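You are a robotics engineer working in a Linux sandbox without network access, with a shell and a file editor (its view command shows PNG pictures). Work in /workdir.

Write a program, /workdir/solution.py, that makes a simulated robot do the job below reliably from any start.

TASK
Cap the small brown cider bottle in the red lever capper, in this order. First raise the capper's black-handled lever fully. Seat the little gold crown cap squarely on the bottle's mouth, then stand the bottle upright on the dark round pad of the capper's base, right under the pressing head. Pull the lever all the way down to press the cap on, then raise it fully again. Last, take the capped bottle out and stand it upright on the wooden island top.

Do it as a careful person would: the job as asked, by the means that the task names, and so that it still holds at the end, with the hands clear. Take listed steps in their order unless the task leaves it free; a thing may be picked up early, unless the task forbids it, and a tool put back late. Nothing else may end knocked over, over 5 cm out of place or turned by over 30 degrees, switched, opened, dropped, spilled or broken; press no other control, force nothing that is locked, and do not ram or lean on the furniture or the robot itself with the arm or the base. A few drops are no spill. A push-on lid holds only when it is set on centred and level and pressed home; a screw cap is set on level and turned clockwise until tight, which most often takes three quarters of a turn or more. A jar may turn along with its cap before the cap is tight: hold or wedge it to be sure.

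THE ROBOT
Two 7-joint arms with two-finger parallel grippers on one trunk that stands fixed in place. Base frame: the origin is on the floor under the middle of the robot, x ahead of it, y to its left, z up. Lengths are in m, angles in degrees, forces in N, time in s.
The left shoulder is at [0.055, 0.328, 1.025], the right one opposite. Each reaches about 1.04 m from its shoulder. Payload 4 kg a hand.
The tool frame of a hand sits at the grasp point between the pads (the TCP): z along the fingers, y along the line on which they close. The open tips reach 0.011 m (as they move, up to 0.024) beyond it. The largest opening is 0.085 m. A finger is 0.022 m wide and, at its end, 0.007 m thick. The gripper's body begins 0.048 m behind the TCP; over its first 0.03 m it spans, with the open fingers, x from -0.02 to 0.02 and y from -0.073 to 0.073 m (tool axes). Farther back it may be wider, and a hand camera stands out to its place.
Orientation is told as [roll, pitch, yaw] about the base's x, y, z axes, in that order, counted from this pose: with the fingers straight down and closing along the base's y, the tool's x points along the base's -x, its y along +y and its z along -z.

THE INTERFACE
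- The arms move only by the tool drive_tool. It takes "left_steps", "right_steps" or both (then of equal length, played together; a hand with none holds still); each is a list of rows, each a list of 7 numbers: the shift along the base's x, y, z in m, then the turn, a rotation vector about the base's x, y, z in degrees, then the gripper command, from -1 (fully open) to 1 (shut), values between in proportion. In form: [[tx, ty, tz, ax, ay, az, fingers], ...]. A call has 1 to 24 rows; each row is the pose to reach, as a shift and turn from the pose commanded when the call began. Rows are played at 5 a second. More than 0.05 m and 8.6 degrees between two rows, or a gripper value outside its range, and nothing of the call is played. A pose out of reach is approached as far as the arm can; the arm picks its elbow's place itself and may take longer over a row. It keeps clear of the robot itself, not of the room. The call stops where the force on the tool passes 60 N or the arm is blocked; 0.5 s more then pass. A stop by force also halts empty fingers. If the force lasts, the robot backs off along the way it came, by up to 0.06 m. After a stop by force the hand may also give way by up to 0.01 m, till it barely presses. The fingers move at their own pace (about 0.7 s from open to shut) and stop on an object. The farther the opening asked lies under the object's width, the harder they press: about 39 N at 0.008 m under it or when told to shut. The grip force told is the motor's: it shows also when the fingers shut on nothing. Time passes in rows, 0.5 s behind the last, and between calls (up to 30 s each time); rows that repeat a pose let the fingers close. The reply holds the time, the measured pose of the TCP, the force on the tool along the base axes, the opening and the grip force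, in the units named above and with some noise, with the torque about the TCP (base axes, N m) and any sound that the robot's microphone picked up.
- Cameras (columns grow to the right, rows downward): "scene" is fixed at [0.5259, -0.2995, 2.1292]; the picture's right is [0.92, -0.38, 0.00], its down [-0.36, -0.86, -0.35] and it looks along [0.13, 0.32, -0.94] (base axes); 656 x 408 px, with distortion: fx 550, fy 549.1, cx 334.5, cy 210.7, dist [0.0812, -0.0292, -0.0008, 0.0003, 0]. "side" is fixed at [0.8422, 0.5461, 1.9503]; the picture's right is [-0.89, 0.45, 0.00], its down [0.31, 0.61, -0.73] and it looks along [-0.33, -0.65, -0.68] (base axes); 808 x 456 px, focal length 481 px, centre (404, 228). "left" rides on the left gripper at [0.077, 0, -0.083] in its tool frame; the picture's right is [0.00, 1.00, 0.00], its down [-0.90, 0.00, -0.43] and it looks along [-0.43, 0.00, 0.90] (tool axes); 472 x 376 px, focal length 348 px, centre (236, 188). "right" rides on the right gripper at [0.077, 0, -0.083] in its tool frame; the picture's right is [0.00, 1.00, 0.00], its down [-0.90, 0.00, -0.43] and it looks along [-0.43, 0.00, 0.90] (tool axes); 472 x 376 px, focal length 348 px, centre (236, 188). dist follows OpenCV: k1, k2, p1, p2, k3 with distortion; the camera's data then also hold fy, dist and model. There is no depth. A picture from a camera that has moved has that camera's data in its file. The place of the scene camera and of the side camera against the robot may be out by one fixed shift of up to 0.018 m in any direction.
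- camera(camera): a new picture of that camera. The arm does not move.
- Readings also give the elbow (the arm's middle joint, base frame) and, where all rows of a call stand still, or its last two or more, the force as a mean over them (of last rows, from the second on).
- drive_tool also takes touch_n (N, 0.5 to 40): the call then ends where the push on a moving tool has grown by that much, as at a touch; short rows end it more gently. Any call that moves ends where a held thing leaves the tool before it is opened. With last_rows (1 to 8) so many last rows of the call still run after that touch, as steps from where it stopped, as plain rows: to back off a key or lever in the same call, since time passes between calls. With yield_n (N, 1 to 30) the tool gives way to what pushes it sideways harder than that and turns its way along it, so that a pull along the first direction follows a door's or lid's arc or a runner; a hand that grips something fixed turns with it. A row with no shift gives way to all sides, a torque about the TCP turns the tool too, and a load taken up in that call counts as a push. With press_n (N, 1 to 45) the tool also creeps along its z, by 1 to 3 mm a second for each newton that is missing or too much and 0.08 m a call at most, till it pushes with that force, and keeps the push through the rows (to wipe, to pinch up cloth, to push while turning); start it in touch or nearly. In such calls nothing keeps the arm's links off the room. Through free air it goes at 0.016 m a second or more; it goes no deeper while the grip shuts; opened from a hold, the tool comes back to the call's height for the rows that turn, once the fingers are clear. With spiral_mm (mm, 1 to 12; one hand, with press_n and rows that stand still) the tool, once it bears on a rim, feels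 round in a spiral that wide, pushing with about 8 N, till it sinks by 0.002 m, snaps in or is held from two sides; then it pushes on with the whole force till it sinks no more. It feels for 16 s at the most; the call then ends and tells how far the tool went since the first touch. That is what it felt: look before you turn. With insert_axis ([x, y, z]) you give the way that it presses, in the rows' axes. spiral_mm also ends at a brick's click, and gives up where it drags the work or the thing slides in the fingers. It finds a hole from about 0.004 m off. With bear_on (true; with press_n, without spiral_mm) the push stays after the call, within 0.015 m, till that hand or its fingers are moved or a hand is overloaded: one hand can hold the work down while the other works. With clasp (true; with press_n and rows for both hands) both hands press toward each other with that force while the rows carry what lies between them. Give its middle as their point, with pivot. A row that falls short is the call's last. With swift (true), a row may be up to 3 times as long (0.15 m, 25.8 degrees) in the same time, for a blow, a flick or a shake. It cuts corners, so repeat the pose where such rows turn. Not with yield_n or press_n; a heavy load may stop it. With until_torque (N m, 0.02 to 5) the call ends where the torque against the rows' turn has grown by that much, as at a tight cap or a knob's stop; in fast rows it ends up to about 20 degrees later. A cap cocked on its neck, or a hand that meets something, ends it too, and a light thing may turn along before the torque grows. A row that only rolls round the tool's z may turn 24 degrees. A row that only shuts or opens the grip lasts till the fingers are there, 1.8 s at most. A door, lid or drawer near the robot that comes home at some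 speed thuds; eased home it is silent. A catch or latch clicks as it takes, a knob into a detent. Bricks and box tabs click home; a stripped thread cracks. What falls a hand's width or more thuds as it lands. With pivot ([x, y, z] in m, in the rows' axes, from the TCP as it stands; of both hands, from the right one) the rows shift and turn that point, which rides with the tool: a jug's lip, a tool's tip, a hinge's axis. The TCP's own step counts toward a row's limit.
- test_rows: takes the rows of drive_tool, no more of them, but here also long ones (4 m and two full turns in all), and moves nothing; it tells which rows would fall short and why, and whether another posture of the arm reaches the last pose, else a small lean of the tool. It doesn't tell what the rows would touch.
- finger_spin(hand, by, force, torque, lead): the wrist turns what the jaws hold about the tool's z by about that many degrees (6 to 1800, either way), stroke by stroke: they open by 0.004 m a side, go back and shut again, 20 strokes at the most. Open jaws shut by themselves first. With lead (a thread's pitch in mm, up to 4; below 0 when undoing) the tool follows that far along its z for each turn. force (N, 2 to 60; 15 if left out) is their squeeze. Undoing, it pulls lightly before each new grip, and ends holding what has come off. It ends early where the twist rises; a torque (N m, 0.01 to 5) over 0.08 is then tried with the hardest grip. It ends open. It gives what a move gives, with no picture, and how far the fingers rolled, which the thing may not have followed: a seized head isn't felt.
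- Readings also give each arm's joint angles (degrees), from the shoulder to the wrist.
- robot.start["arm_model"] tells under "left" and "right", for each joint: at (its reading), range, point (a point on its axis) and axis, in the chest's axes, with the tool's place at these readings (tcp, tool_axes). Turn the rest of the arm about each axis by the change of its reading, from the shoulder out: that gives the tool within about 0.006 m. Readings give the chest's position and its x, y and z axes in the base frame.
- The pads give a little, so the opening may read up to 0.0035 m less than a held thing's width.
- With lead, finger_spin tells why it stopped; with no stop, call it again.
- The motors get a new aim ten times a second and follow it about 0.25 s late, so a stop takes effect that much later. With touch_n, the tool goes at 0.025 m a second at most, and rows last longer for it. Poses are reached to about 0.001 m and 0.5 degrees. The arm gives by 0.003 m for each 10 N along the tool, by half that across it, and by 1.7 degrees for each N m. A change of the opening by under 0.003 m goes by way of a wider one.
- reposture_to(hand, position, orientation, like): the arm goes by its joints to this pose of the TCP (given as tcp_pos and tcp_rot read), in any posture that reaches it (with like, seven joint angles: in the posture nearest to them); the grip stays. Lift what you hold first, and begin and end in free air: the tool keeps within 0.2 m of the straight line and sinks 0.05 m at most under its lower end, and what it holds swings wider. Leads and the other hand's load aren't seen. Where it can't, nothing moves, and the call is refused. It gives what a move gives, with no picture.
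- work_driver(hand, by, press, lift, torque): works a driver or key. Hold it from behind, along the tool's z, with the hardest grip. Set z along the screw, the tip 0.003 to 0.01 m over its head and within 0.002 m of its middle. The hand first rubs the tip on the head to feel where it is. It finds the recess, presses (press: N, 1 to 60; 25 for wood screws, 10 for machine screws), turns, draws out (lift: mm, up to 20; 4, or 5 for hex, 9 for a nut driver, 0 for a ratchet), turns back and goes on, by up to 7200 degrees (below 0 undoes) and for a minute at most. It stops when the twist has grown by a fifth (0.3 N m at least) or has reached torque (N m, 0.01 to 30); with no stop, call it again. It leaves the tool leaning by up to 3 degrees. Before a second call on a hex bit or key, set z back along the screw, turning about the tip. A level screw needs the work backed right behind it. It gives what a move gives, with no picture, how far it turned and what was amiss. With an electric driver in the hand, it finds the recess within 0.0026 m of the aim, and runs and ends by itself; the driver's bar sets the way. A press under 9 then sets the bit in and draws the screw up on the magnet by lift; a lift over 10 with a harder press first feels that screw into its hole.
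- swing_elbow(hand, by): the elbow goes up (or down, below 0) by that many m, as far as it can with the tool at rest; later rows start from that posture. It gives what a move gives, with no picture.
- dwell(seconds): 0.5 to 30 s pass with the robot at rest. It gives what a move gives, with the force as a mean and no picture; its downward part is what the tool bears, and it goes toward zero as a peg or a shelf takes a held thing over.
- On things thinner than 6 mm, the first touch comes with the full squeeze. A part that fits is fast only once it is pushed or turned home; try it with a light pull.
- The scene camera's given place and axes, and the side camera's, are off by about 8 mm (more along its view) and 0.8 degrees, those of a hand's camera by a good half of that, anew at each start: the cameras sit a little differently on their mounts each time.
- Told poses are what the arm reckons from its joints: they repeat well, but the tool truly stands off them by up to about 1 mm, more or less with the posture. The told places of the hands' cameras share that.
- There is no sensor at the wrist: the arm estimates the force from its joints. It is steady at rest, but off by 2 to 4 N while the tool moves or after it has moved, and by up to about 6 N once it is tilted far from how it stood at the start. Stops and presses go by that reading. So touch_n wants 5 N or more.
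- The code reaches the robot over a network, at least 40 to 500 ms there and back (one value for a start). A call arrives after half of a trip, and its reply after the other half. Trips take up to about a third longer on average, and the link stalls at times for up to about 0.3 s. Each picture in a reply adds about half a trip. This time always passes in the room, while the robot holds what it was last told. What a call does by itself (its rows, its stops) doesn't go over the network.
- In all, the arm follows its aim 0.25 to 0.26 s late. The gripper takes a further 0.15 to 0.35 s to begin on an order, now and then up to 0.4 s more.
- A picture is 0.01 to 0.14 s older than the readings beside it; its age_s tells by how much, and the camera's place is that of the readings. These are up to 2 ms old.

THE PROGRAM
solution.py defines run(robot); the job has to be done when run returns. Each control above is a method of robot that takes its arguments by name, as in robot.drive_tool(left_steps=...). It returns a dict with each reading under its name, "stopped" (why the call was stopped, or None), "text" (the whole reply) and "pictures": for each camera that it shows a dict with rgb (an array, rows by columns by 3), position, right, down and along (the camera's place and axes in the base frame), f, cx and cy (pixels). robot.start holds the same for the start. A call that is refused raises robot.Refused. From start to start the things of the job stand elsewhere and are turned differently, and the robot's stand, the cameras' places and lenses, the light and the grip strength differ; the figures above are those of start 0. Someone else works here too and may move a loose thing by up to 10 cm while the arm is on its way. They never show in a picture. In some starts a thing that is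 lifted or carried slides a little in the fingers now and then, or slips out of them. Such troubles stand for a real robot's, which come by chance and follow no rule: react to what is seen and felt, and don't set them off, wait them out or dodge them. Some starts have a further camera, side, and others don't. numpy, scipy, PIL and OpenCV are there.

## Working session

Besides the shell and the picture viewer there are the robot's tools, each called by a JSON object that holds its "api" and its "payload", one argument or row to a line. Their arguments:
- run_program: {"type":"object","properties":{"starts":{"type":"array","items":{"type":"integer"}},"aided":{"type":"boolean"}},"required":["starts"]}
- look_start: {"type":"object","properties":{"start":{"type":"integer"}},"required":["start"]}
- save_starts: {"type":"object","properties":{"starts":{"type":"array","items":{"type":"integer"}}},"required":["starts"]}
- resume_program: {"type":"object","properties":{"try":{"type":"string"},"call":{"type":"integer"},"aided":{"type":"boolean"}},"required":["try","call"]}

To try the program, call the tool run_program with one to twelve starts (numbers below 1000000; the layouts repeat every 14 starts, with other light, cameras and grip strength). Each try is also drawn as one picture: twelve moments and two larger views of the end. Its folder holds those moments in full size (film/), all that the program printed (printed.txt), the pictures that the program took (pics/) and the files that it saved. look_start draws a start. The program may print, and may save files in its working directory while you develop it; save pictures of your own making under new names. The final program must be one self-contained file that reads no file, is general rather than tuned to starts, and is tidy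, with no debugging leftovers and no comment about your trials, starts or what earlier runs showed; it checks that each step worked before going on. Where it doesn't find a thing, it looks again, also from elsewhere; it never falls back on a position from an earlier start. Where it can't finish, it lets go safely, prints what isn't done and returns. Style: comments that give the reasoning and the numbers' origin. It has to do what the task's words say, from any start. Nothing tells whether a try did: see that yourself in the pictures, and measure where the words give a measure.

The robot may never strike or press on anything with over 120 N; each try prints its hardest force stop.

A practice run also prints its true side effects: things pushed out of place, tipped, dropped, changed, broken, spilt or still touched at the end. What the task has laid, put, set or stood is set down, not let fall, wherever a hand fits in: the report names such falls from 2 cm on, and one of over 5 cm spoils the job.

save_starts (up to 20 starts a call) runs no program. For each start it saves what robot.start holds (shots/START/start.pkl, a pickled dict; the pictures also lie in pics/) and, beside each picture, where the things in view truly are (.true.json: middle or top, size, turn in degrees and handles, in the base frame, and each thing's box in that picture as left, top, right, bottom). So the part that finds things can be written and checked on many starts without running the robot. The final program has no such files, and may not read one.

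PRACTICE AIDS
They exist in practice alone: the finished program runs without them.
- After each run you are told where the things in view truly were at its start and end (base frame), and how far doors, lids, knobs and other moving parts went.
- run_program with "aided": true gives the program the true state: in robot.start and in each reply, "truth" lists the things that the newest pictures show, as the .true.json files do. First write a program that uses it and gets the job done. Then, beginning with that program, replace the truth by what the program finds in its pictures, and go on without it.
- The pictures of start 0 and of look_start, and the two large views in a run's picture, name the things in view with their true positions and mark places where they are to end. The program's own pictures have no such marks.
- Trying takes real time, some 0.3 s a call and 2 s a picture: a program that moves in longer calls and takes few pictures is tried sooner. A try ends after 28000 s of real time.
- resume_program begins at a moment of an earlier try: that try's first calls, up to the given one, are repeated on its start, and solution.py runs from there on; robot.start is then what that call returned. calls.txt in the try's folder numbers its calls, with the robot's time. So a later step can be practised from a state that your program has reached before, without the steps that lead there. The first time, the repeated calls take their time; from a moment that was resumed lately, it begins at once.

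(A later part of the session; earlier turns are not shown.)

View /tmp/s.png

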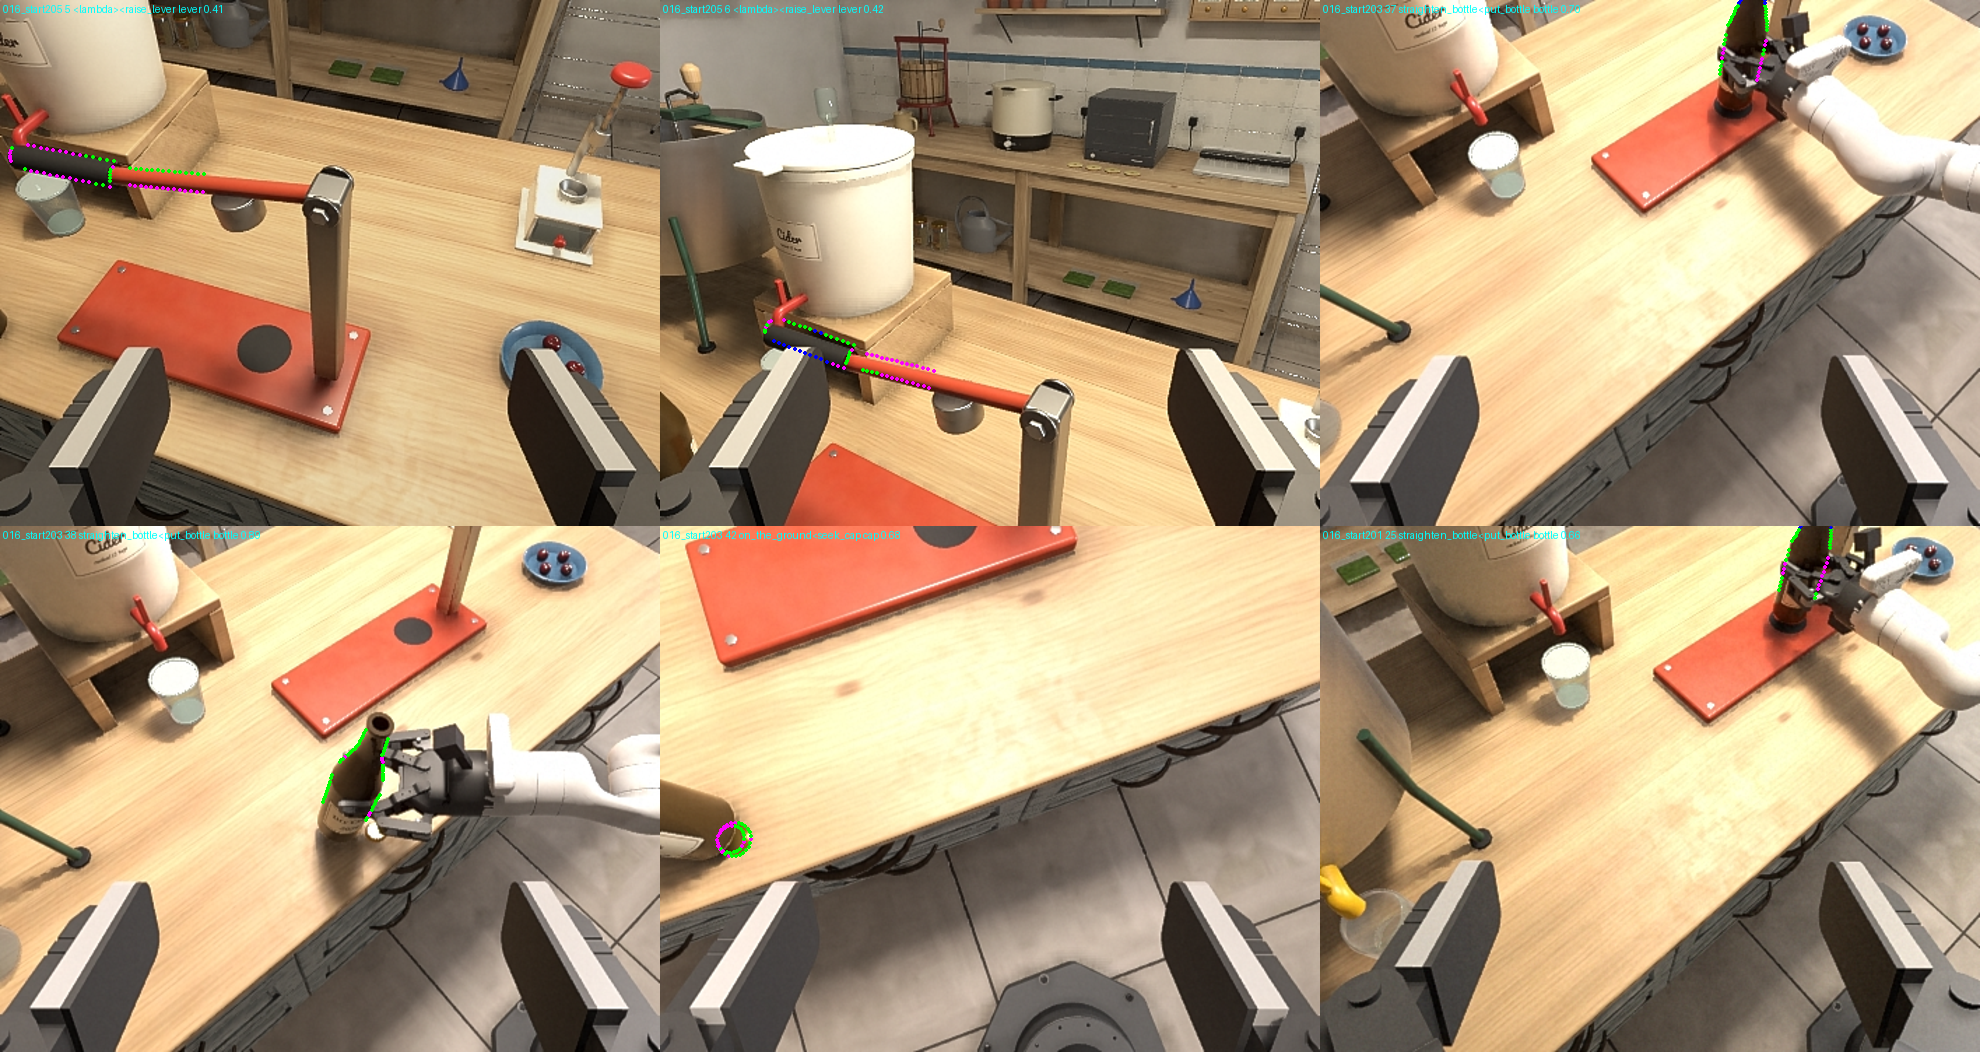

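```bash
cd /workdir; cat build.sh; wc -l sol/*.py; cat sol/a_head.py sol/b_see.py
```

```text
#!/bin/sh
cd /workdir; cat sol/a_head.py sol/b_see.py sol/c_find.py sol/d_arm.py sol/e_job.py > solution.py
[ "$1" = final ] || cat sol/z_dev.py $1 >> solution.py
python -c "import solution" && wc -l solution.py; rm -rf __pycache__
  115 sol/a_head.py
  278 sol/b_see.py
  124 sol/c_find.py
   66 sol/core.py
  213 sol/d_arm.py
  553 sol/e_job.py
   57 sol/motion.py
   66 sol/z_dev.py
 1472 total
"""Cap the cider bottle in the lever capper.

The right hand works the lever and carries the bottle; the left hand handles
the cap and watches.  Everything is measured with the two hand cameras, by
laying the known outline of a thing over the edges in a picture.  Every thing
is looked at again just before it is touched, and once more after each step.

Units are metres, and degrees unless a name or comment says radians.
"""
import cv2
import numpy as np
from scipy.ndimage import gaussian_filter1d
from scipy.spatial.transform import Rotation

# Shapes, measured from pictures of the things.  Round things are given as
# (height over the foot, radius).
BOTTLE_HEIGHT = 0.240
BOTTLE_RADIUS = 0.0307
BOTTLE_PROFILE = [(0.040, BOTTLE_RADIUS), (0.129, BOTTLE_RADIUS), (0.1904, 0.0135), (0.228, 0.0118)]
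BOTTLE_GRIP = 0.10  # the height of the grip: on the straight part and over the centre of mass
LIP_RADIUS, BORE_RADIUS = 0.0136, 0.00865
CAP_RIM, CAP_TOP = (0.0, 0.01595), (0.006, 0.0127)
# The capper is measured from the table under the middle of its pad: "across"
# is the way of the lever's axle, "along" the way that the lowered lever points.
PAD_HEIGHT, PAD_RADIUS = 0.020, 0.0333
PLATE_MIDDLE, PLATE_HALF_LENGTH, PLATE_HALF_WIDTH = 0.0697, 0.189, 0.069
PIVOT_ALONG, PIVOT_HEIGHT = -0.085, 0.300
# The lever is slightly bent: (distance from the pivot, offset to its upper side).
ROD, ROD_RADIUS = [(0.110, -0.0027), (0.198, -0.0054)], 0.0074
HANDLE, HANDLE_RADIUS = [(0.2046, -0.0053), (0.3152, 0.0039)], 0.0115
LEVER_LOWEST, LEVER_HIGHEST = -8.0, 90.0  # its two stops, as angles over the level

# The robot, from its description.
FULL_OPENING = 0.085
DOWNWARD = np.diag([-1.0, 1.0, -1.0])  # tool axes at roll = pitch = yaw = 0
UP = np.array([0.0, 0.0, 1.0])

# How an edge looks: weights of red, green and blue, for a value that is higher
# inside the outline than outside.  ANY takes a step of any colour.
LIGHT = np.array([1.0, 1.0, 1.0]) / 3
RED = np.array([0.5, -0.5, 0.0])
ANY = np.zeros(3)


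class Setback(Exception):
    """A try at a step went wrong; another look and another try may mend it."""


class Trouble(Exception):
    """The job can't be finished."""


# ---------------------------------------------------------------- geometry

def unit(vectors):
    return vectors / (np.linalg.norm(vectors, axis=-1, keepdims=True) + 1e-12)


def turn(radians):
    """The rotation matrix of a rotation vector."""
    return Rotation.from_rotvec(radians).as_matrix()


def heading(azimuth):
    """The level unit vector(s) that many degrees to the left of the base's x."""
    angle = np.radians(azimuth)
    return np.stack([np.cos(angle), np.sin(angle), np.zeros_like(angle)], axis=-1)


def azimuth_of(vector):
    return np.degrees(np.arctan2(vector[1], vector[0]))


def level_distance(a, b):
    return np.linalg.norm(np.asarray(a)[..., :2] - np.asarray(b)[..., :2], axis=-1)


def at_height(place, height):
    return np.array([place[0], place[1], height])


def upright(feet):
    """The poses of things that stand at these places without any lean."""
    return np.concatenate([feet, np.zeros(feet.shape[:-1] + (2,))], axis=-1)


def lean_of(pose):
    return np.degrees(np.arctan(np.hypot(pose[3], pose[4])))


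def plate_gap(capper, places):
    """How far places lie outside the capper's plate; below 0 they are over it."""
    offsets = places[..., :3] - capper[:3]
    return np.maximum(np.abs(offsets @ heading(capper[3])) - PLATE_HALF_WIDTH,
                      np.abs(offsets @ heading(capper[3] + 90) - PLATE_MIDDLE) - PLATE_HALF_LENGTH)


def grounded(capper, places):
    """The places, brought down to what is under them: the plate or the table."""
    heights = capper[2] + PAD_HEIGHT * (plate_gap(capper, places) < 0)
    return np.concatenate([places[..., :2], heights[..., None]], axis=-1)


def edge_gap(edge, places):
    """How far places lie behind the island's front edge."""
    return (places[..., :3] - edge[:3]) @ heading(edge[3])


def grid(centre, spans, steps):
    """All parameter vectors within centre +- spans; a span of 0 keeps that one fixed."""
    counts = np.round(np.divide(spans, steps)).astype(int)
    ticks = [np.arange(-count, count + 1) * step for count, step in zip(counts, np.broadcast_to(steps, len(counts)))]
    return centre + np.stack(np.meshgrid(*ticks, indexing="ij"), axis=-1).reshape(-1, len(counts))


# ---------------------------------------------------------------- outlines
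# An outline function takes a stack of parameter vectors and the place of the
# eye.  It returns a list of edges (points, shade), which run anticlockwise
# round the thing as the eye sees it.  The bottle and the cap have the
# parameters x, y, z of the foot and the lean toward x and y in radians; the
# capper has x, y, z of the table under its pad, its yaw and the lever's angle.

def straight(start, end, count, shade):
    shares = (np.arange(count)[:, None] + 0.5) / count
    return start[..., None, :] + shares * (end - start)[..., None, :], shade


class RoundThing:
    """The edges that a body of revolution shows to an eye."""

    def __init__(self, foot, axis, eye):
        self.foot, self.axis = foot[..., None, :], unit(axis)[..., None, :]
        self.eye_height = np.sum((eye - self.foot) * self.axis, axis=-1, keepdims=True)
        outward = eye - self.foot - self.eye_height * self.axis
        self.eye_distance = np.linalg.norm(outward, axis=-1, keepdims=True) + 1e-9
        self.front = outward / self.eye_distance
        self.side = np.cross(self.axis, self.front)

    @classmethod
    def standing(cls, pose, eye):
        lean = np.concatenate([pose[..., 3:5], np.ones_like(pose[..., :1])], axis=-1)
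        return cls(pose[..., :3], lean, eye)

    def points(self, height, radius, angle):
        return self.foot + height * self.axis + radius * (np.cos(angle) * self.front + np.sin(angle) * self.side)

    def limb(self, low, high):
        """The angle from the front, in radians, at which the cone between two circles turns out of sight."""
        taper = (high[1] - low[1]) / (high[0] - low[0])
        return np.arccos(np.clip((low[1] + taper * (self.eye_height - low[0])) / self.eye_distance, -1, 1))

    def circle(self, height, radius, count, shade, half_angle=np.pi):
        return self.points(height, radius, half_angle * (2 * np.arange(count)[:, None] + 1 - count) / count), shade

    def flanks(self, low, high, count, shade):
        angle = self.limb(low, high)
        rising = np.linspace(low, high, count + 2)[1:-1]
        return [(self.points(rising[:, :1], rising[:, 1:], angle), shade),
                (self.points(rising[::-1, :1], rising[::-1, 1:], -angle), shade)]


def finger_outline(mount, eye):
    """The fully open fingers in tool axes, as seen by a camera that sits off by a shift and a rotation vector.

    Each finger has a light strip on the side toward the camera, and a dark pad.
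    """
    edges = []
    for side in (-1, 1):
        for start, end, count, shade in (
                ((11.0, 44.0, -25.4), (11.0, 44.0, 6.8), 16, -side * LIGHT),  # the strip's inner edge (mm)
                ((11.0, 49.1, -25.4), (11.0, 49.1, 6.8), 14, ANY),            # its outer edge
                ((11.0, 43.5, 7.83), (11.0, 48.1, 7.83), 8, ANY),             # its tip
                ((11.0, 45.0, -26.4), (11.0, 48.1, -26.4), 8, ANY),           # its rear end
                ((7.0, 42.5, 10.9), (-6.0, 42.5, 10.9), 8, ANY),              # the pad's front
                ((-10.94, 42.6, -24.4), (-10.94, 42.6, 0.8), 10, ANY)):       # the pad's far edge
            scale = np.array([1, side, 1]) / 1000
            edges.append(straight(start * scale, end * scale, count, shade))
    # Moving the camera looks the same as moving the fingers the other way.
    rotation = turn(mount[..., 3:])
    return [((points - eye - mount[..., None, :3]) @ rotation + eye, shade) for points, shade in edges]


def front_edge_outline(edge, eye):
    """The island's front edge, from a point on it and its yaw: light wood behind, dark drawers before it."""
    along = 0.35 * heading(edge[..., 3] + 90)
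    return [straight(edge[..., :3] + along, edge[..., :3] - along, 40, LIGHT)]


def pad_outline(capper, eye):
    return [RoundThing(capper[..., :3], UP, eye).circle(PAD_HEIGHT, PAD_RADIUS, 24, -RED)]


def pad_rim_outline(capper, eye):
    """The near half of the pad's rim, which shows round the foot of a bottle on it."""
    return [RoundThing(capper[..., :3], UP, eye).circle(PAD_HEIGHT, PAD_RADIUS, 24, -RED, 1.7)]


def plate_outline(capper, eye):
    middle = capper[..., :3] + PLATE_MIDDLE * heading(capper[..., 3] + 90)
    edges = pad_outline(capper, eye)
    sizes = (PLATE_HALF_WIDTH, PLATE_HALF_LENGTH)
    for quarter in range(4):
        outward = heading(capper[..., 3] + 90 * quarter)
        out, half = sizes[quarter % 2], sizes[1 - quarter % 2] - 0.008  # less the rounded corners
        # A far side ends at its bevelled top edge, 16 mm up.  A near side turns
        # from red to brown at 12 mm, where it begins to mirror the table.
        near = np.sum((eye - middle) * outward, axis=-1, keepdims=True) > out
        side = middle + out * outward + np.where(near, 0.012, 0.016) * UP
        along = half * np.cross(UP, outward)
        edges.append(straight(side - along, side + along, 8 if quarter % 2 else 18, RED))
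    return edges


def lever_frame(capper, angle):
    """The pivot, the way of the lever at that angle, and the way of its upper side."""
    along = heading(capper[..., 3] + 90)
    angle = np.radians(angle)[..., None]
    pivot = capper[..., :3] + PIVOT_ALONG * along + PIVOT_HEIGHT * UP
    return pivot, np.cos(angle) * along + np.sin(angle) * UP, np.cos(angle) * UP - np.sin(angle) * along


def lever_outline(capper, eye):
    pivot, outward, upper = lever_frame(capper, capper[..., 4])
    edges = []
    for ends, radius, shade in ((ROD, ROD_RADIUS, RED), (HANDLE, HANDLE_RADIUS, -LIGHT)):
        root, tip = (pivot + distance * outward + offset * upper for distance, offset in ends)
        length = ends[1][0] - ends[0][0]
        part = RoundThing(root, tip - root, eye)
        edges += part.flanks((0, radius), (length, radius), 14, shade)
    # The handle's two ends tell how far along it the eye is.
    return edges + [part.circle(height, radius, 6, ANY, 0.7) for height in (0, length)]


def bottle_outline(pose, eye):
    bottle = RoundThing.standing(pose, eye)
    sections = zip(BOTTLE_PROFILE, BOTTLE_PROFILE[1:], (10, 12, 6))
    return [edge for low, high, count in sections for edge in bottle.flanks(low, high, count, -LIGHT)]


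def mouth_outline(pose, eye):
    bottle = RoundThing.standing(pose, eye)
    return [bottle.circle(BOTTLE_HEIGHT, BORE_RADIUS, 32, -LIGHT), bottle.circle(BOTTLE_HEIGHT, LIP_RADIUS, 24, ANY)]


def cap_outline(pose, eye):
    cap = RoundThing.standing(pose, eye)
    return [cap.circle(*CAP_RIM, 24, ANY, cap.limb(CAP_RIM, CAP_TOP)), cap.circle(*CAP_TOP, 24, ANY)]


def confined(outline, pose, ways):
    """The outline of a thing that can leave `pose` only in certain ways.  Its parameters say how far in each."""
    return lambda amounts, eye: outline(pose + amounts @ ways, eye)


# ---------------------------------------------------------------- pictures

def sample(image, pixels):
    """The image's values at any array of pixel places (cv2.remap wants them as a block)."""
    flat = pixels.astype(np.float32).reshape(-1, 2)
    block = np.resize(flat, (-(-len(flat) // 1024), 1024, 2))
    values = cv2.remap(image, block, None, cv2.INTER_LINEAR, borderMode=cv2.BORDER_REPLICATE)
    return values.reshape(block.size // 2, -1)[:len(flat)].reshape(pixels.shape[:-1] + image.shape[2:])


class View:
    """A picture with the place and axes (right, down, along) of its camera."""

    def __init__(self, picture, place, axes):
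        self.rgb = picture["rgb"].astype(np.float32)
        self.focal = picture["f"]
        self.centre = np.array([picture["cx"], picture["cy"]]) - 0.5  # a pixel's middle has a whole number here
        self.place, self.axes = place, axes
        self.free = np.pad(np.ones(np.subtract(self.rgb.shape[:2], 4), np.float32), 2)

    def pixels(self, points):
        local = (points - self.place) @ self.axes
        return self.centre + self.focal * local[..., :2] / np.maximum(local[..., 2:], 1e-3)

    def pixel_size(self, outline, pose):
        """The width that a pixel covers at the outline's nearest point."""
        return min(np.linalg.norm(points - self.place, axis=-1).min() for points, _ in outline(pose, self.place)) / self.focal

    def spots(self, height, step):
        """The points of a level plane that lie under a grid of pixels, as far as an arm could reach."""
        rows, columns = np.nonzero(self.free[::step, ::step])
        rays = np.column_stack([(step * np.column_stack([columns, rows]) - self.centre) / self.focal, np.ones(len(rows))])
        rays = rays @ self.axes.T
        rays = rays[rays[:, 2] < -0.05]
        points = self.place + rays * (height - self.place[2]) / rays[:, 2:]
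        return points[(points[:, 0] > 0.35) & (points[:, 0] < 1.05) & (np.abs(points[:, 1]) < 0.8)]

    def hide(self, corners):
        """Leave out the part of the picture that a convex body covers."""
        cv2.fillConvexPoly(self.free, cv2.convexHull(self.pixels(corners).astype(np.int32)), 0)

    def hide_round(self, pose, circles):
        """The same for a round thing, given by some of its circles, with a margin of 2 mm."""
        thing = RoundThing.standing(pose, self.place)
        self.hide(np.vstack([thing.circle(height, radius + 0.002, 24, ANY)[0] for height, radius in circles]))

    def hide_bottle(self, pose):
        self.hide_round(pose, [(0, BOTTLE_RADIUS), BOTTLE_PROFILE[1], (BOTTLE_HEIGHT + CAP_TOP[0], CAP_RIM[1])])

    def colours(self, points):
        """Red, green and blue at these points, each as an array."""
        return np.moveaxis(sample(self.rgb, self.pixels(points)), -1, 0)

    def shows(self, points):
        return sample(self.free, self.pixels(points)) > 0.99

    def trace(self, outline, candidates):
        """The outline's points as pixels, their inward normals, their shades, and which of them are in sight."""
        edges = outline(candidates, self.place)
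        lines = [self.pixels(points) for points, _ in edges]
        pixels = np.concatenate(lines, axis=-2)
        tangents = unit(np.concatenate([np.gradient(line, axis=-2) for line in lines], axis=-2))
        shades = np.concatenate([np.tile(shade, (points.shape[-2], 1)) for points, shade in edges])
        return pixels, tangents[..., ::-1] * [1, -1], shades, sample(self.free, pixels) > 0.99

    def merits(self, outline, candidates, blur):
        """For each candidate, the share of its outline that runs along edges of the right shade.

        The logarithm of the brightness makes this independent of the light.
        Slopes along the outline count against it, so that clutter earns nothing.
        """
        smooth = cv2.GaussianBlur(np.log(self.rgb + 15), (0, 0), blur)
        slopes = [cv2.Sobel(smooth, -1, *order) * (blur / 8) for order in ((1, 0), (0, 1))]
        merits = []
        for part in np.array_split(candidates, 1 + len(candidates) // 2000):
            pixels, normals, shades, shown = self.trace(outline, part)
            du, dv = (sample(slope, pixels) for slope in slopes)
            across = shaded(du * normals[..., :1] + dv * normals[..., 1:], shades)
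            along = shaded(du * normals[..., 1:] - dv * normals[..., :1], shades)
            # A step of a tenth in brightness gives a slope of about 0.04.
            merits.append(np.mean(np.tanh((across - np.abs(along)) / 0.04) * shown, axis=1))
        return np.concatenate(merits)

    def nearest_edges(self, pixels, normals, shades, reach):
        """How many pixels along each normal the best edge within reach lies, and whether there is one."""
        steps = np.arange(-reach - 3, reach + 3.01, 0.5)
        lines = pixels + steps[:, None, None] * normals
        profiles = sum(sample(self.rgb, lines + side * normals[:, ::-1] * [-1, 1]) for side in (-1, 0, 1)) / 3
        strength = shaded(2 * gaussian_filter1d(profiles, 1.6, axis=0, order=1), shades)
        before, here, after, steps = strength[:-2], strength[1:-1], strength[2:], steps[1:-1, None]
        # 2.5 grey levels a pixel is well over the cameras' grain.
        peaks = (here >= before) & (here > after) & (here > 2.5) & (np.abs(steps) <= reach)
        best = np.argmax(peaks * here * np.exp(-0.5 * (steps / reach) ** 2), axis=0), np.arange(len(pixels))
        curve = np.minimum(before[best] - 2 * here[best] + after[best], -1e-6)
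        return steps[best[0], 0] + 0.25 * np.clip((before[best] - after[best]) / curve, -1, 1), peaks[best]


def shaded(slopes, shades):
    """Colour slopes as one number each: weighted by the shade, or their size for ANY."""
    return np.where(shades.any(axis=1), np.sum(slopes * shades, axis=-1), np.sqrt(np.mean(slopes ** 2, axis=-1)))


def best_places(view, outline, candidates, blur, count=1, apart=0.03):
    """The best candidates, at most `count` and with their places that far apart."""
    merits = view.merits(outline, candidates, blur)
    chosen = []
    while len(chosen) < count and len(candidates):
        chosen.append(candidates[merits.argmax()])
        others = level_distance(candidates, chosen[-1]) > apart
        candidates, merits = candidates[others], merits[others]
    return chosen


def fit(view, outline, guess, spreads, reach, slack):
    """Pull an outline onto the edges within `reach` pixels (robust least squares).

    `spreads` say how far each parameter may be from the guess; 0 fixes it.
    Returns the parameters and their support: the share of the outline in sight
    that lies on an edge, to a pixel or to the `slack` (m) that its shape may be
    off by.  Less than 40 % in sight lowers the support.
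    """
    guess, spreads = np.array(guess, float), np.array(spreads, float)
    nudges = 1e-3 * np.vstack([np.zeros(len(guess)), np.diag(spreads)])
    change = np.zeros(len(guess))  # counted in spreads
    for reach in np.geomspace(reach, 1.5, 8):
        pixels, normals, shades, shown = view.trace(outline, guess + change * spreads + nudges)
        offsets, found = view.nearest_edges(pixels[0], normals[0], shades, reach)
        rates = np.sum((pixels[1:] - pixels[0]) * normals[0], axis=-1) / 1e-3
        # Edges are good to 0.3 pixels; as the reach shrinks, far ones count less and less.
        weighted = rates * (found & shown[0]) / (0.3 ** 2 * (1 + (offsets / (0.15 * reach ** 2)) ** 2))
        change += np.linalg.solve(np.eye(len(guess)) + weighted @ rates.T, weighted @ offsets - change)
    result = guess + change * spreads
    tolerance = max(1, slack / view.pixel_size(outline, result))
    pixels, normals, shades, shown = view.trace(outline, result)
    offsets, found = view.nearest_edges(pixels, normals, shades, tolerance + 0.5)
    on_edge = found & shown & (np.abs(offsets) < tolerance)
    return result, on_edge.sum() / max(shown.sum(), 0.4 * len(shown))
```

```bash
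cd /workdir; cat sol/c_find.py
```

```text
# ---------------------------------------------------------------- finding things
# Each finder returns what it measured, or None.  Things in plain sight get a
# support of 0.7 to 1, and chance likenesses less than 0.55.

def best_fit(view, outline, guesses, spreads, reach=5, least=0.6, slack=0.0):
    fits = [fit(view, outline, guess, spreads, reach, slack) for guess in guesses]
    result, support = max(fits, key=lambda pair: pair[1], default=(None, 0))
    return result if support >= least else None


def nearby(view, outline, expected, span):
    """The best guess, in steps of two pixels, for a thing within `span` of where it is expected."""
    return best_places(view, outline, grid(expected, [span, span, 0, 0, 0], 2 * view.pixel_size(outline, expected)), 1.5)


def find_mount(view):
    """How the camera truly sits on the hand, from a view (in tool axes) of the open fingers."""
    mount = np.zeros(6)
    # The told place is off by about 5 mm each way; more than three times that is searched.
    for span, step, blur in ((0.018, 0.0015, 3), (0.002, 0.0005, 1.5)):
        mount, = best_places(view, finger_outline, grid(mount, [span] * 3 + [0] * 3, step), blur)
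    return best_fit(view, finger_outline, [mount], [0.006] * 6, least=0.75)


def find_capper(view, table=None):
    """First the dark pad on red, then the plate round it.  The plate's known size gives the table's height."""
    heights = np.arange(0.74, 0.99, 0.04) if table is None else [table]  # any kitchen worktop
    pads = np.vstack([view.spots(height + PAD_HEIGHT, 3) for height in heights]) - PAD_HEIGHT * UP
    guesses = []
    for pad in best_places(view, pad_outline, upright(pads), 2.5, count=3, apart=0.1):
        ray = pad[:3] + PAD_HEIGHT * UP - view.place
        rises = np.arange(-0.06, 0.061, 0.01) if table is None else [0.0]
        plates = [[*(pad[:3] + rise * ray / ray[2]), yaw, 0] for rise in rises for yaw in range(-180, 180, 2)]
        guesses += best_places(view, plate_outline, np.array(plates), 3)
    return best_fit(view, plate_outline, guesses, [0.01, 0.01, 0.02 if table is None else 0, 3, 0])


def check_capper(view, capper):
    guesses = nearby(view, plate_outline, capper, 0.009)
    return best_fit(view, plate_outline, guesses, [0.003, 0.003, 0, 0.5, 0], least=0.7)


def check_pad_rim(view, capper):
    guesses = nearby(view, pad_rim_outline, capper, 0.015)
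    return best_fit(view, pad_rim_outline, guesses, [0.003, 0.003, 0, 0, 0], slack=0.0006)


def find_lever(view, capper):
    """The capper with its lever's angle.  The lever also shows a small shift of the capper along its length.

    Its underside mirrors the table, so from afar only three of its four flanks are sharp.
    """
    level = np.r_[capper[:4], 0]
    ways = np.array([np.r_[heading(capper[3] + 90), 0, 0], [0, 0, 0, 0, 1]])
    outline = confined(lever_outline, level, ways)
    angles = np.arange(LEVER_LOWEST - 3, LEVER_HIGHEST + 3, 0.25)
    guesses = best_places(view, outline, np.column_stack([np.zeros(len(angles)), angles]), 1.5)
    found = best_fit(view, outline, guesses, [0.002, 2], reach=8, least=0.45, slack=0.0012)
    return None if found is None else level + found @ ways


def find_front_edge(view, table):
    edges = grid(np.array([0.55, view.place[1] / 2, table, 0]), [0.25, 0, 0, 20], [0.004, 1, 1, 1])
    return best_fit(view, front_edge_outline, best_places(view, front_edge_outline, edges, 3), [0.01, 0, 0, 2], least=0.5)


def find_bottle(view, capper):
    feet = grounded(capper, view.spots(capper[2] + BOTTLE_HEIGHT / 2, 3))
    guesses = best_places(view, bottle_outline, upright(feet), 2.5, count=4)
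    return best_fit(view, bottle_outline, guesses, [0.01, 0.01, 0, 0, 0])


def check_bottle(view, bottle):
    """Glass mirrors the room near its rim, so the search lands some pixels inside; the long reach mends that."""
    guesses = [bottle] + nearby(view, bottle_outline, bottle, 0.012)
    return best_fit(view, bottle_outline, guesses, [0.005, 0.005, 0, 0, 0], reach=10, least=0.5, slack=0.0006)


def find_tilt(view, bottle, forward):
    """How a held bottle has tipped forward about its grip, as a change of its pose; flat pads allow no other tilt.

    Its place is fitted too, but from afar that is unsure by 15 mm.
    """
    ways = np.vstack([np.r_[-BOTTLE_GRIP * forward, forward[:2]], np.eye(5)[:3]])
    outline = confined(bottle_outline, bottle, ways)
    candidates = grid(np.zeros(4), [0.25, 0.009, 0.009, 0.012], [0.025, 0.003, 0.003, 0.004])
    guesses = [np.zeros(4)] + best_places(view, outline, candidates, 1.5)
    found = best_fit(view, outline, guesses, [0.1, 0.004, 0.004, 0.004], reach=4, least=0.7)
    return None if found is None else found[0] * ways[0]


def check_mouth(view, bottle):
    guesses = nearby(view, mouth_outline, bottle, 0.015)
    found = best_fit(view, mouth_outline, guesses, [0.003, 0.003, 0.002, 0, 0], reach=3)
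    return None if found is None else upright(at_height(found, bottle[2]))


def cap_coloured(view, poses):
    """Whether the top of a cap at each pose is gold, or white where it mirrors a lamp: not red, blue or black."""
    red, green, blue = view.colours(RoundThing.standing(poses, view.place).circle(CAP_TOP[0], 0.007, 8, ANY)[0])
    return np.all((green > 0.65 * red) & (red > 0.9 * blue) & (red > 0.3 * np.median(view.rgb[..., 0])), axis=-1)


def find_cap(view, capper, edge):
    """A cap on the table or the plate, within 0.3 m of the front edge: farther back no hand gets at it."""
    poses = upright(grounded(capper, view.spots(capper[2], 2)))
    poses = poses[(np.abs(edge_gap(edge, poses) - 0.15) < 0.15) & cap_coloured(view, poses)]
    guesses = best_places(view, cap_outline, poses, 0.7, count=3)
    return best_fit(view, cap_outline, guesses, [0.003, 0.003, 0, 0, 0], 2, 0.7)


def check_cap(view, cap, span=0.012, play=0.001):
    """`play` is how unsure its height is."""
    found = best_fit(view, cap_outline, nearby(view, cap_outline, cap, span), [0.003, 0.003, play, 0.1, 0.1], 3)
    return found if found is not None and cap_coloured(view, found) else None


def is_bare(view, spot):
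    """Whether the table has no edge within 5 cm of a spot.  Grain and glare make steps of under a fifth per cm."""
    points = grid(spot, [0.05, 0.05, 0], 0.01).reshape(11, 11, 3)
    shades = np.log(view.colours(points) + 15)
    return view.shows(points).all() and all(np.abs(np.diff(shades, axis=axis)).max() < 0.3 for axis in (1, 2))
```

```bash
cd /workdir; cat sol/d_arm.py; cat sol/z_dev.py
```

```text
# ---------------------------------------------------------------- the arms

def tool_axes(azimuth, dip):
    """The fingers point that way and that far under the level; they close sideways, with the camera on top."""
    cos, sin = np.cos(np.radians(dip)), np.sin(np.radians(dip))
    x, z = sin * heading(azimuth) + cos * UP, cos * heading(azimuth) - sin * UP
    return np.column_stack([x, np.cross(z, x), z])


class Arm:
    """One arm with its camera.  Rows count from the commanded pose, so that is kept as the aim."""

    def __init__(self, robot, side):
        self.robot, self.side = robot, side
        self.shoulder = np.array([0.055, 0.328 if side == "left" else -0.328, 1.025])
        self.read(robot.start)
        self.aim, self.aim_axes = self.place, self.axes
        self.opening = FULL_OPENING
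        self.calibrated = False
        self.load = None  # the foot and the axis of the held thing, in tool axes
        told = robot.start["pictures"][side]
        self.eye = (told["position"] - self.place) @ self.axes
        self.eye_axes = self.axes.T @ np.column_stack([told["right"], told["down"], told["along"]])

    def read(self, reply):
        self.place = np.array(reply[self.side + "_tcp_pos"])
        self.axes = Rotation.from_euler("xyz", reply[self.side + "_tcp_rot"], degrees=True).as_matrix() @ DOWNWARD
        self.width = reply[self.side + "_width"]

    def reaches(self, poses):
        """The wrist, 0.31 m behind the TCP, can be 0.27 to 0.70 m from the shoulder; a margin is kept."""
        return all(0.28 < np.linalg.norm(place - 0.31 * axes[:, 2] - self.shoulder) < 0.685 for place, axes in poses)

    def reposture(self, pose, like):
        place, axes = pose
        angles = Rotation.from_matrix(axes @ DOWNWARD.T).as_euler("xyz", degrees=True)
        self.read(self.robot.reposture_to(hand=self.side, position=place.tolist(), orientation=angles.tolist(), like=like))
        self.aim, self.aim_axes = pose

    def follow(self, poses, step=0.04, swing=7.0):
        """Go through the poses on straight lines.  Returns False if the arm was stopped or fell short."""
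        poses = in_steps([(self.aim, self.aim_axes)] + poses, step, swing)
        fingers = 1 - 2 * self.opening / FULL_OPENING
        for first in range(0, len(poses), 24):
            part = poses[first:first + 24]
            rows = [np.r_[place - self.aim, Rotation.from_matrix(axes @ self.aim_axes.T).as_rotvec(degrees=True), fingers]
                    for place, axes in part]
            reply = self.robot.drive_tool(**{self.side + "_steps": np.array(rows).tolist()})
            self.read(reply)
            if reply["stopped"] or any("out of reach" in key for key in reply):
                self.aim, self.aim_axes = self.place, self.axes
                return False
            self.aim, self.aim_axes = part[-1]
        return True

    def shift(self, by, step=0.04):
        return self.follow([(self.aim + by, self.aim_axes)], step)

    def move(self, *poses, step=0.04, swing=7.0):
        """A move through free air, where the tool arrives within about 1 mm."""
        if not self.follow(list(poses), step, swing) or np.linalg.norm(self.place - self.aim) > 0.005:
            raise Setback(f"the {self.side} hand was stopped on its way")

    def grip(self, opening):
        self.opening = opening
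        self.follow([(self.aim, self.aim_axes)] * 2)

    def touch_down(self, height, doubt):
        """Sink till something bears the hand, within `doubt` of that height, and stay there without pushing.

        The force reading is off by several newtons, but a hand that lags 1.8 mm
        behind its aim is surely borne, and then pushes with about 5 N.
        """
        if self.aim[2] > height + doubt:
            self.follow([(at_height(self.aim, height + doubt), self.aim_axes)], step=0.005)
        while self.place[2] - self.aim[2] < 0.0018:
            if self.aim[2] < height - doubt - 0.003 or not self.shift(-0.003 * UP):
                raise Setback(f"the {self.side} hand felt nothing under it")
        self.follow([(at_height(self.aim, self.place[2]), self.aim_axes)])

    def picture(self):
        return self.robot.camera(camera=self.side)["pictures"][self.side]

    def calibrate(self):
        """Correct the camera's told place and axes by the look of the fingers, whose places are known."""
        mount = find_mount(View(self.picture(), self.eye, self.eye_axes))
        if mount is not None:
            self.eye, self.eye_axes = self.eye + mount[:3], turn(mount[3:]) @ self.eye_axes
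            self.calibrated = True
        return mount

    def look(self):
        view = View(self.picture(), self.place + self.axes @ self.eye, self.axes @ self.eye_axes)
        # The fingers are left out.  Their tips swing forward from 11 to 24 mm as they close.
        half, tip = self.width / 2, 0.024 - 0.013 * (self.width / FULL_OPENING) ** 2
        section = [(-0.001, 0.001), (0.009, 0.001), (0.03, -0.04), (0.06, -0.06), (-0.001, -0.06)]
        for side in (-1, 1):
            corners = np.array([(x, side * (half + y), tip + z) for x in (-0.012, 0.012) for y, z in section])
            view.hide(self.place + corners @ self.axes.T)
        return view

    def hold(self, pose):
        self.load = np.array([pose[:3] - self.place, [pose[3], pose[4], 1]]) @ self.axes

    def load_pose(self):
        foot, axis = self.load @ self.axes.T
        return np.r_[self.place + foot, axis[:2] / axis[2]]

    def pose_for_load(self, foot, axes):
        """The tool's pose, with about these axes, that has the load stand upright at `foot`."""
        axes = turn(np.cross(unit(axes @ self.load[1]), UP)) @ axes
        return foot - axes @ self.load[0], axes


def in_steps(poses, step, swing):
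    """The way through the poses, without the first, in steps of at most `step` m and `swing` degrees."""
    steps = []
    for (start, start_axes), (end, end_axes) in zip(poses, poses[1:]):
        twist = Rotation.from_matrix(end_axes @ start_axes.T).as_rotvec()
        count = int(np.ceil(max(1, np.linalg.norm(end - start) / step, np.degrees(np.linalg.norm(twist)) / swing)))
        steps += [(start + (end - start) * k / count, turn(twist * k / count) @ start_axes) for k in range(1, count + 1)]
    return steps


# ---------------------------------------------------------------- grips and room for them
# For judging room, the hand and the things are filled with balls (x, y, z, radius).

def hand_balls(opening):
    finger, tip = opening / 2 + 0.004, 0.024 - 0.013 * (opening / FULL_OPENING) ** 2
    return np.array(
        [(0, 0, z, 0.046) for z in np.arange(-0.33, -0.1, 0.03)]                        # wrist and gripper
        + [(0, y, -0.063, 0.027) for y in (-0.046, 0, 0.046)]                           # knuckles
        + [(0, y, -0.025, 0.016) for y in (-finger - 0.006, finger + 0.006)]            # fingers
        + [(x, y, tip - 0.006, 0.006) for x in (-0.005, 0.005) for y in (-finger, finger)]
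        + [(0.077, 0, -0.095, 0.026)]                                                   # camera
        + [(0.058, y, -0.155, 0.022) for y in (-0.028, 0, 0.028)])                      # the bar behind it


def row_of_balls(start, end, radius):
    count = 2 + int(np.linalg.norm(end - start) / radius)
    return np.column_stack([np.linspace(start, end, count), np.full(count, radius)])


def bottle_balls(bottle):
    """Blown up by 8 mm, since it tips over so easily."""
    foot, shoulder, top = (bottle[:3] + height * UP for height in (0, 0.135, BOTTLE_HEIGHT - 0.01))
    return np.vstack([row_of_balls(foot, shoulder, BOTTLE_RADIUS + 0.008), row_of_balls(shoulder, top, CAP_RIM[1] + 0.008)])


def capper_balls(capper):
    """The column, the lever and the pressing head, which hangs 85 mm out and 50 mm deep under the lever."""
    pivot, outward, upper = lever_frame(capper, capper[4])
    head = pivot + 0.085 * outward
    return np.vstack([row_of_balls(pivot - PIVOT_HEIGHT * UP, pivot, 0.022), row_of_balls(pivot, pivot + 0.32 * outward, 0.018),
                      row_of_balls(head, head - 0.035 * upper, 0.028)])


def plate_balls(capper):
    corners = [capper[:3] + 0.01 * UP + across * (PLATE_HALF_WIDTH - 0.01) * heading(capper[3])
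               + (PLATE_MIDDLE + along * (PLATE_HALF_LENGTH - 0.01)) * heading(capper[3] + 90)
               for across, along in ((1, 1), (1, -1), (-1, -1), (-1, 1), (1, 1))]
    return np.vstack([row_of_balls(start, end, 0.01) for start, end in zip(corners, corners[1:])])


def room(poses, opening, obstacles):
    """The least gap between the hand, on its way through the poses, and the obstacles."""
    hand = hand_balls(opening)
    middles = np.array([place + hand[:, :3] @ axes.T for place, axes in poses[:1] + in_steps(poses, 0.01, 3)])
    gaps = np.linalg.norm(middles[:, :, None] - obstacles[:, :3], axis=-1) - hand[:, 3:] - obstacles[:, 3]
    return gaps.min()


def lever_grip(capper, angle, back=0.003):
    """The hand lies round the middle of the handle, a finger over and one under it, and turns with the lever.

    It comes 28 degrees aslant, from the side of the pivot, which keeps the wrist
    within reach over the whole swing.  The handle is bent up by 6 degrees.
    """
    pivot, outward, _ = lever_frame(capper, angle)
    _, handle, _ = lever_frame(capper, angle + 6)
    cos, sin = np.cos(np.radians(28)), np.sin(np.radians(28))
    x, z = cos * handle - sin * heading(capper[3]), cos * heading(capper[3]) + sin * handle
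    return pivot + 0.25 * outward - back * z, np.column_stack([x, np.cross(z, x), z])


def lever_angle_at(capper, place):
    pivot, along, _ = lever_frame(capper, 0.0)
    return np.degrees(np.arctan2(place[2] - pivot[2], (place - pivot) @ along))


def cap_way(cap, azimuth, dip, clear):
    """The way down to the cap: in from the height `clear`, two stops for a look, and the grip.

    The cap is only 6 mm high, so the lower corner of the tips, at (-10, 21.5) mm
    in tool axes, goes down to its foot.  The middle of the wedge of pad that
    then lies beside the cap is a little ahead of that corner.
    """
    axes, slope = tool_axes(azimuth, dip), np.tan(np.radians(dip))
    grip = cap[:3] - axes @ [-0.010, 0, 0.0215] - 0.00175 * (slope - 1 / slope) * heading(azimuth)
    stops = [at_height(grip, min(grip[2] + rise, clear)) for rise in (0.15, 0.05)]
    entry = at_height(grip - 0.6 * (clear - stops[0][2]) * heading(azimuth), clear)
    return [(place, axes) for place in (entry, *stops, grip)]


def bottle_way(bottle, azimuth):
    """The way to the bottle from the side: three stops for a look, the first over its height, and the grip.

    A dip of 8 degrees lifts the wrist clear of the table.
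    """
    stops = ((0.16, 0.34), (0.115, 0.205), (0.07, BOTTLE_GRIP), (0.004, BOTTLE_GRIP))
    return [(bottle[:3] - back * heading(azimuth) + rise * UP, tool_axes(azimuth, 8)) for back, rise in stops]




# ================= development wrapper (not part of the final program)
import pickle, sys, time, traceback
_LOG = open('log.txt', 'w'); _D = []; _T = {}; _J = []
def _log(*a): print(*a, file=_LOG, flush=True)
def _where():
    f = sys._getframe(2); names = []
    while f:
        if isinstance(f.f_locals.get('self'), Job) and f.f_code.co_name not in ('work', 'seek'): names.append(f.f_code.co_name)
        f = f.f_back
    return '<'.join(names[:2])
def _true(n):
    try:
        if n == 'capper':
            l = _T['bottle capper lever']; y = _T.get('bottle capper', {'yaw': 180})['yaw'] % 360 - 180
            return np.r_[np.array(l['pivot']) + 0.085 * heading(y + 90.) - 0.3 * UP, y, 2 - l['now']]
        t = _T['crown cap' if n == 'cap' else 'small cider bottle']; c = np.array(t['centre'])
        if n == 'cap': return np.r_[c - 0.003 * UP, np.radians(t['tilt']), 0]
        ax = (np.array(_T['small cider bottle mouth']['top']) - c) / 0.12 if t['tilt'] else UP
        return np.r_[c - 0.12 * ax, np.radians(t['tilt']), 0]
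    except KeyError: return None
class _Robot:
    def __init__(self, robot):
        self.r, self.start, self.Refused, self.last = robot, robot.start, robot.Refused, robot.start; self.n = 0
        self.note(robot.start)
    def note(self, reply):
        before = {n: _true(n) for n in ('capper', 'bottle', 'cap')}
        for t in reply.get('truth', []): _T[t['name']] = t
    def __getattr__(self, name):
        def call(**k):
            reply = getattr(self.r, name)(**k); self.note(reply); self.n += 1
            if name == 'camera':
                h = k['camera']; a = getattr(_J[0], h); pic = dict(reply['pictures'][h]); rgb = pic.pop('rgb')
                _D.append(dict(tag=_where(), cam=h, pic=dict(pic, rgb=rgb), truth=dict(_T), place=a.place, axes=a.axes, eye=a.eye, eye_axes=a.eye_axes, width=a.width, fits=[], call=self.n))
                _log(f'#{self.n} PIC {len(_D)-1} {h} {_D[-1]["tag"]}', *([f'TRUE b{(_true("bottle")[:3]*1e3).round()} {np.degrees(_true("bottle")[3]):.0f} c{(_true("cap")[:3]*1e3).round()} {np.degrees(_true("cap")[3]):.0f}'] if _true('cap') is not None and _true('bottle') is not None else []))
            else:
                h = k.get('hand') or ('left' if 'left_steps' in k else 'right'); self.last = reply
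                if reply['stopped'] or any('out of reach' in x for x in reply): _log('   STOP', reply['stopped'], [x for x in reply if 'reach' in x])
                snd = [f'{x}={reply[x]}' for x in reply if 'sound' in x or 'heard' in x]
                _log(f"#{self.n} t{reply['t']:.0f} {h[0]} {_where():32s}", np.round(reply[h + '_tcp_pos'], 4), 'F', reply[h + '_wrist_force'], 'w', reply[h + '_width'], 'J', np.round(reply[h + '_joint angles']).astype(int).tolist(), *snd)
            return reply
        return call
_confined = confined
def confined(outline, pose, ways):
    f = _confined(outline, pose, ways); f.__name__ = outline.__name__; f.full = lambda a: pose + a @ ways; return f
def best_fit(view, outline, guesses, spreads, reach=5, least=0.6, slack=0.0):
    fits = [fit(view, outline, g, spreads, reach, slack) for g in guesses]
    r0, s = max(fits, key=lambda p: p[1], default=(None, 0)); n = outline.__name__[:-8]
    r = outline.full(r0) if hasattr(outline, 'full') and r0 is not None else r0
    t = _true({'plate': 'capper', 'lever': 'capper', 'pad_rim': 'capper', 'mouth': 'bottle'}.get(n, n)) if n in ('plate', 'lever', 'pad_rim', 'mouth', 'bottle', 'cap') else None
    e = ''
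    if r is not None:
        e = (r[:3] * 1e3).round(1).tolist(), (r[3:] * (1 if n in ('plate', 'lever', 'pad_rim', 'front_edge') else 57.3)).round(1).tolist()
        if t is not None: e = *e, 'ERR', ((r[:3] - t[:3]) * 1e3).round(1).tolist(), *([round(r[4] - t[4], 1)] if n == 'lever' else [])
        if n == 'bottle' and hasattr(outline, 'full'): e = *e[:2], 'ERR', [round(float(r0[0] * 57.3), 1), 0, 0]
    _log(f'      fit {n} {s:.2f}{"" if s >= least else " REJECTED"}', *e); _D[-1]['fits'].append((n, s, r, t, least))
    return r0 if s >= least else None
_init = Job.__init__
def _init2(self, robot): _init(self, robot); _J.append(self)
Job.__init__ = _init2
_run = run
def run(robot):
    try: _run(_Robot(robot))
    except Exception: traceback.print_exc(file=sys.stdout)
    finally: pickle.dump(_D, open('data.pkl', 'wb'))
```

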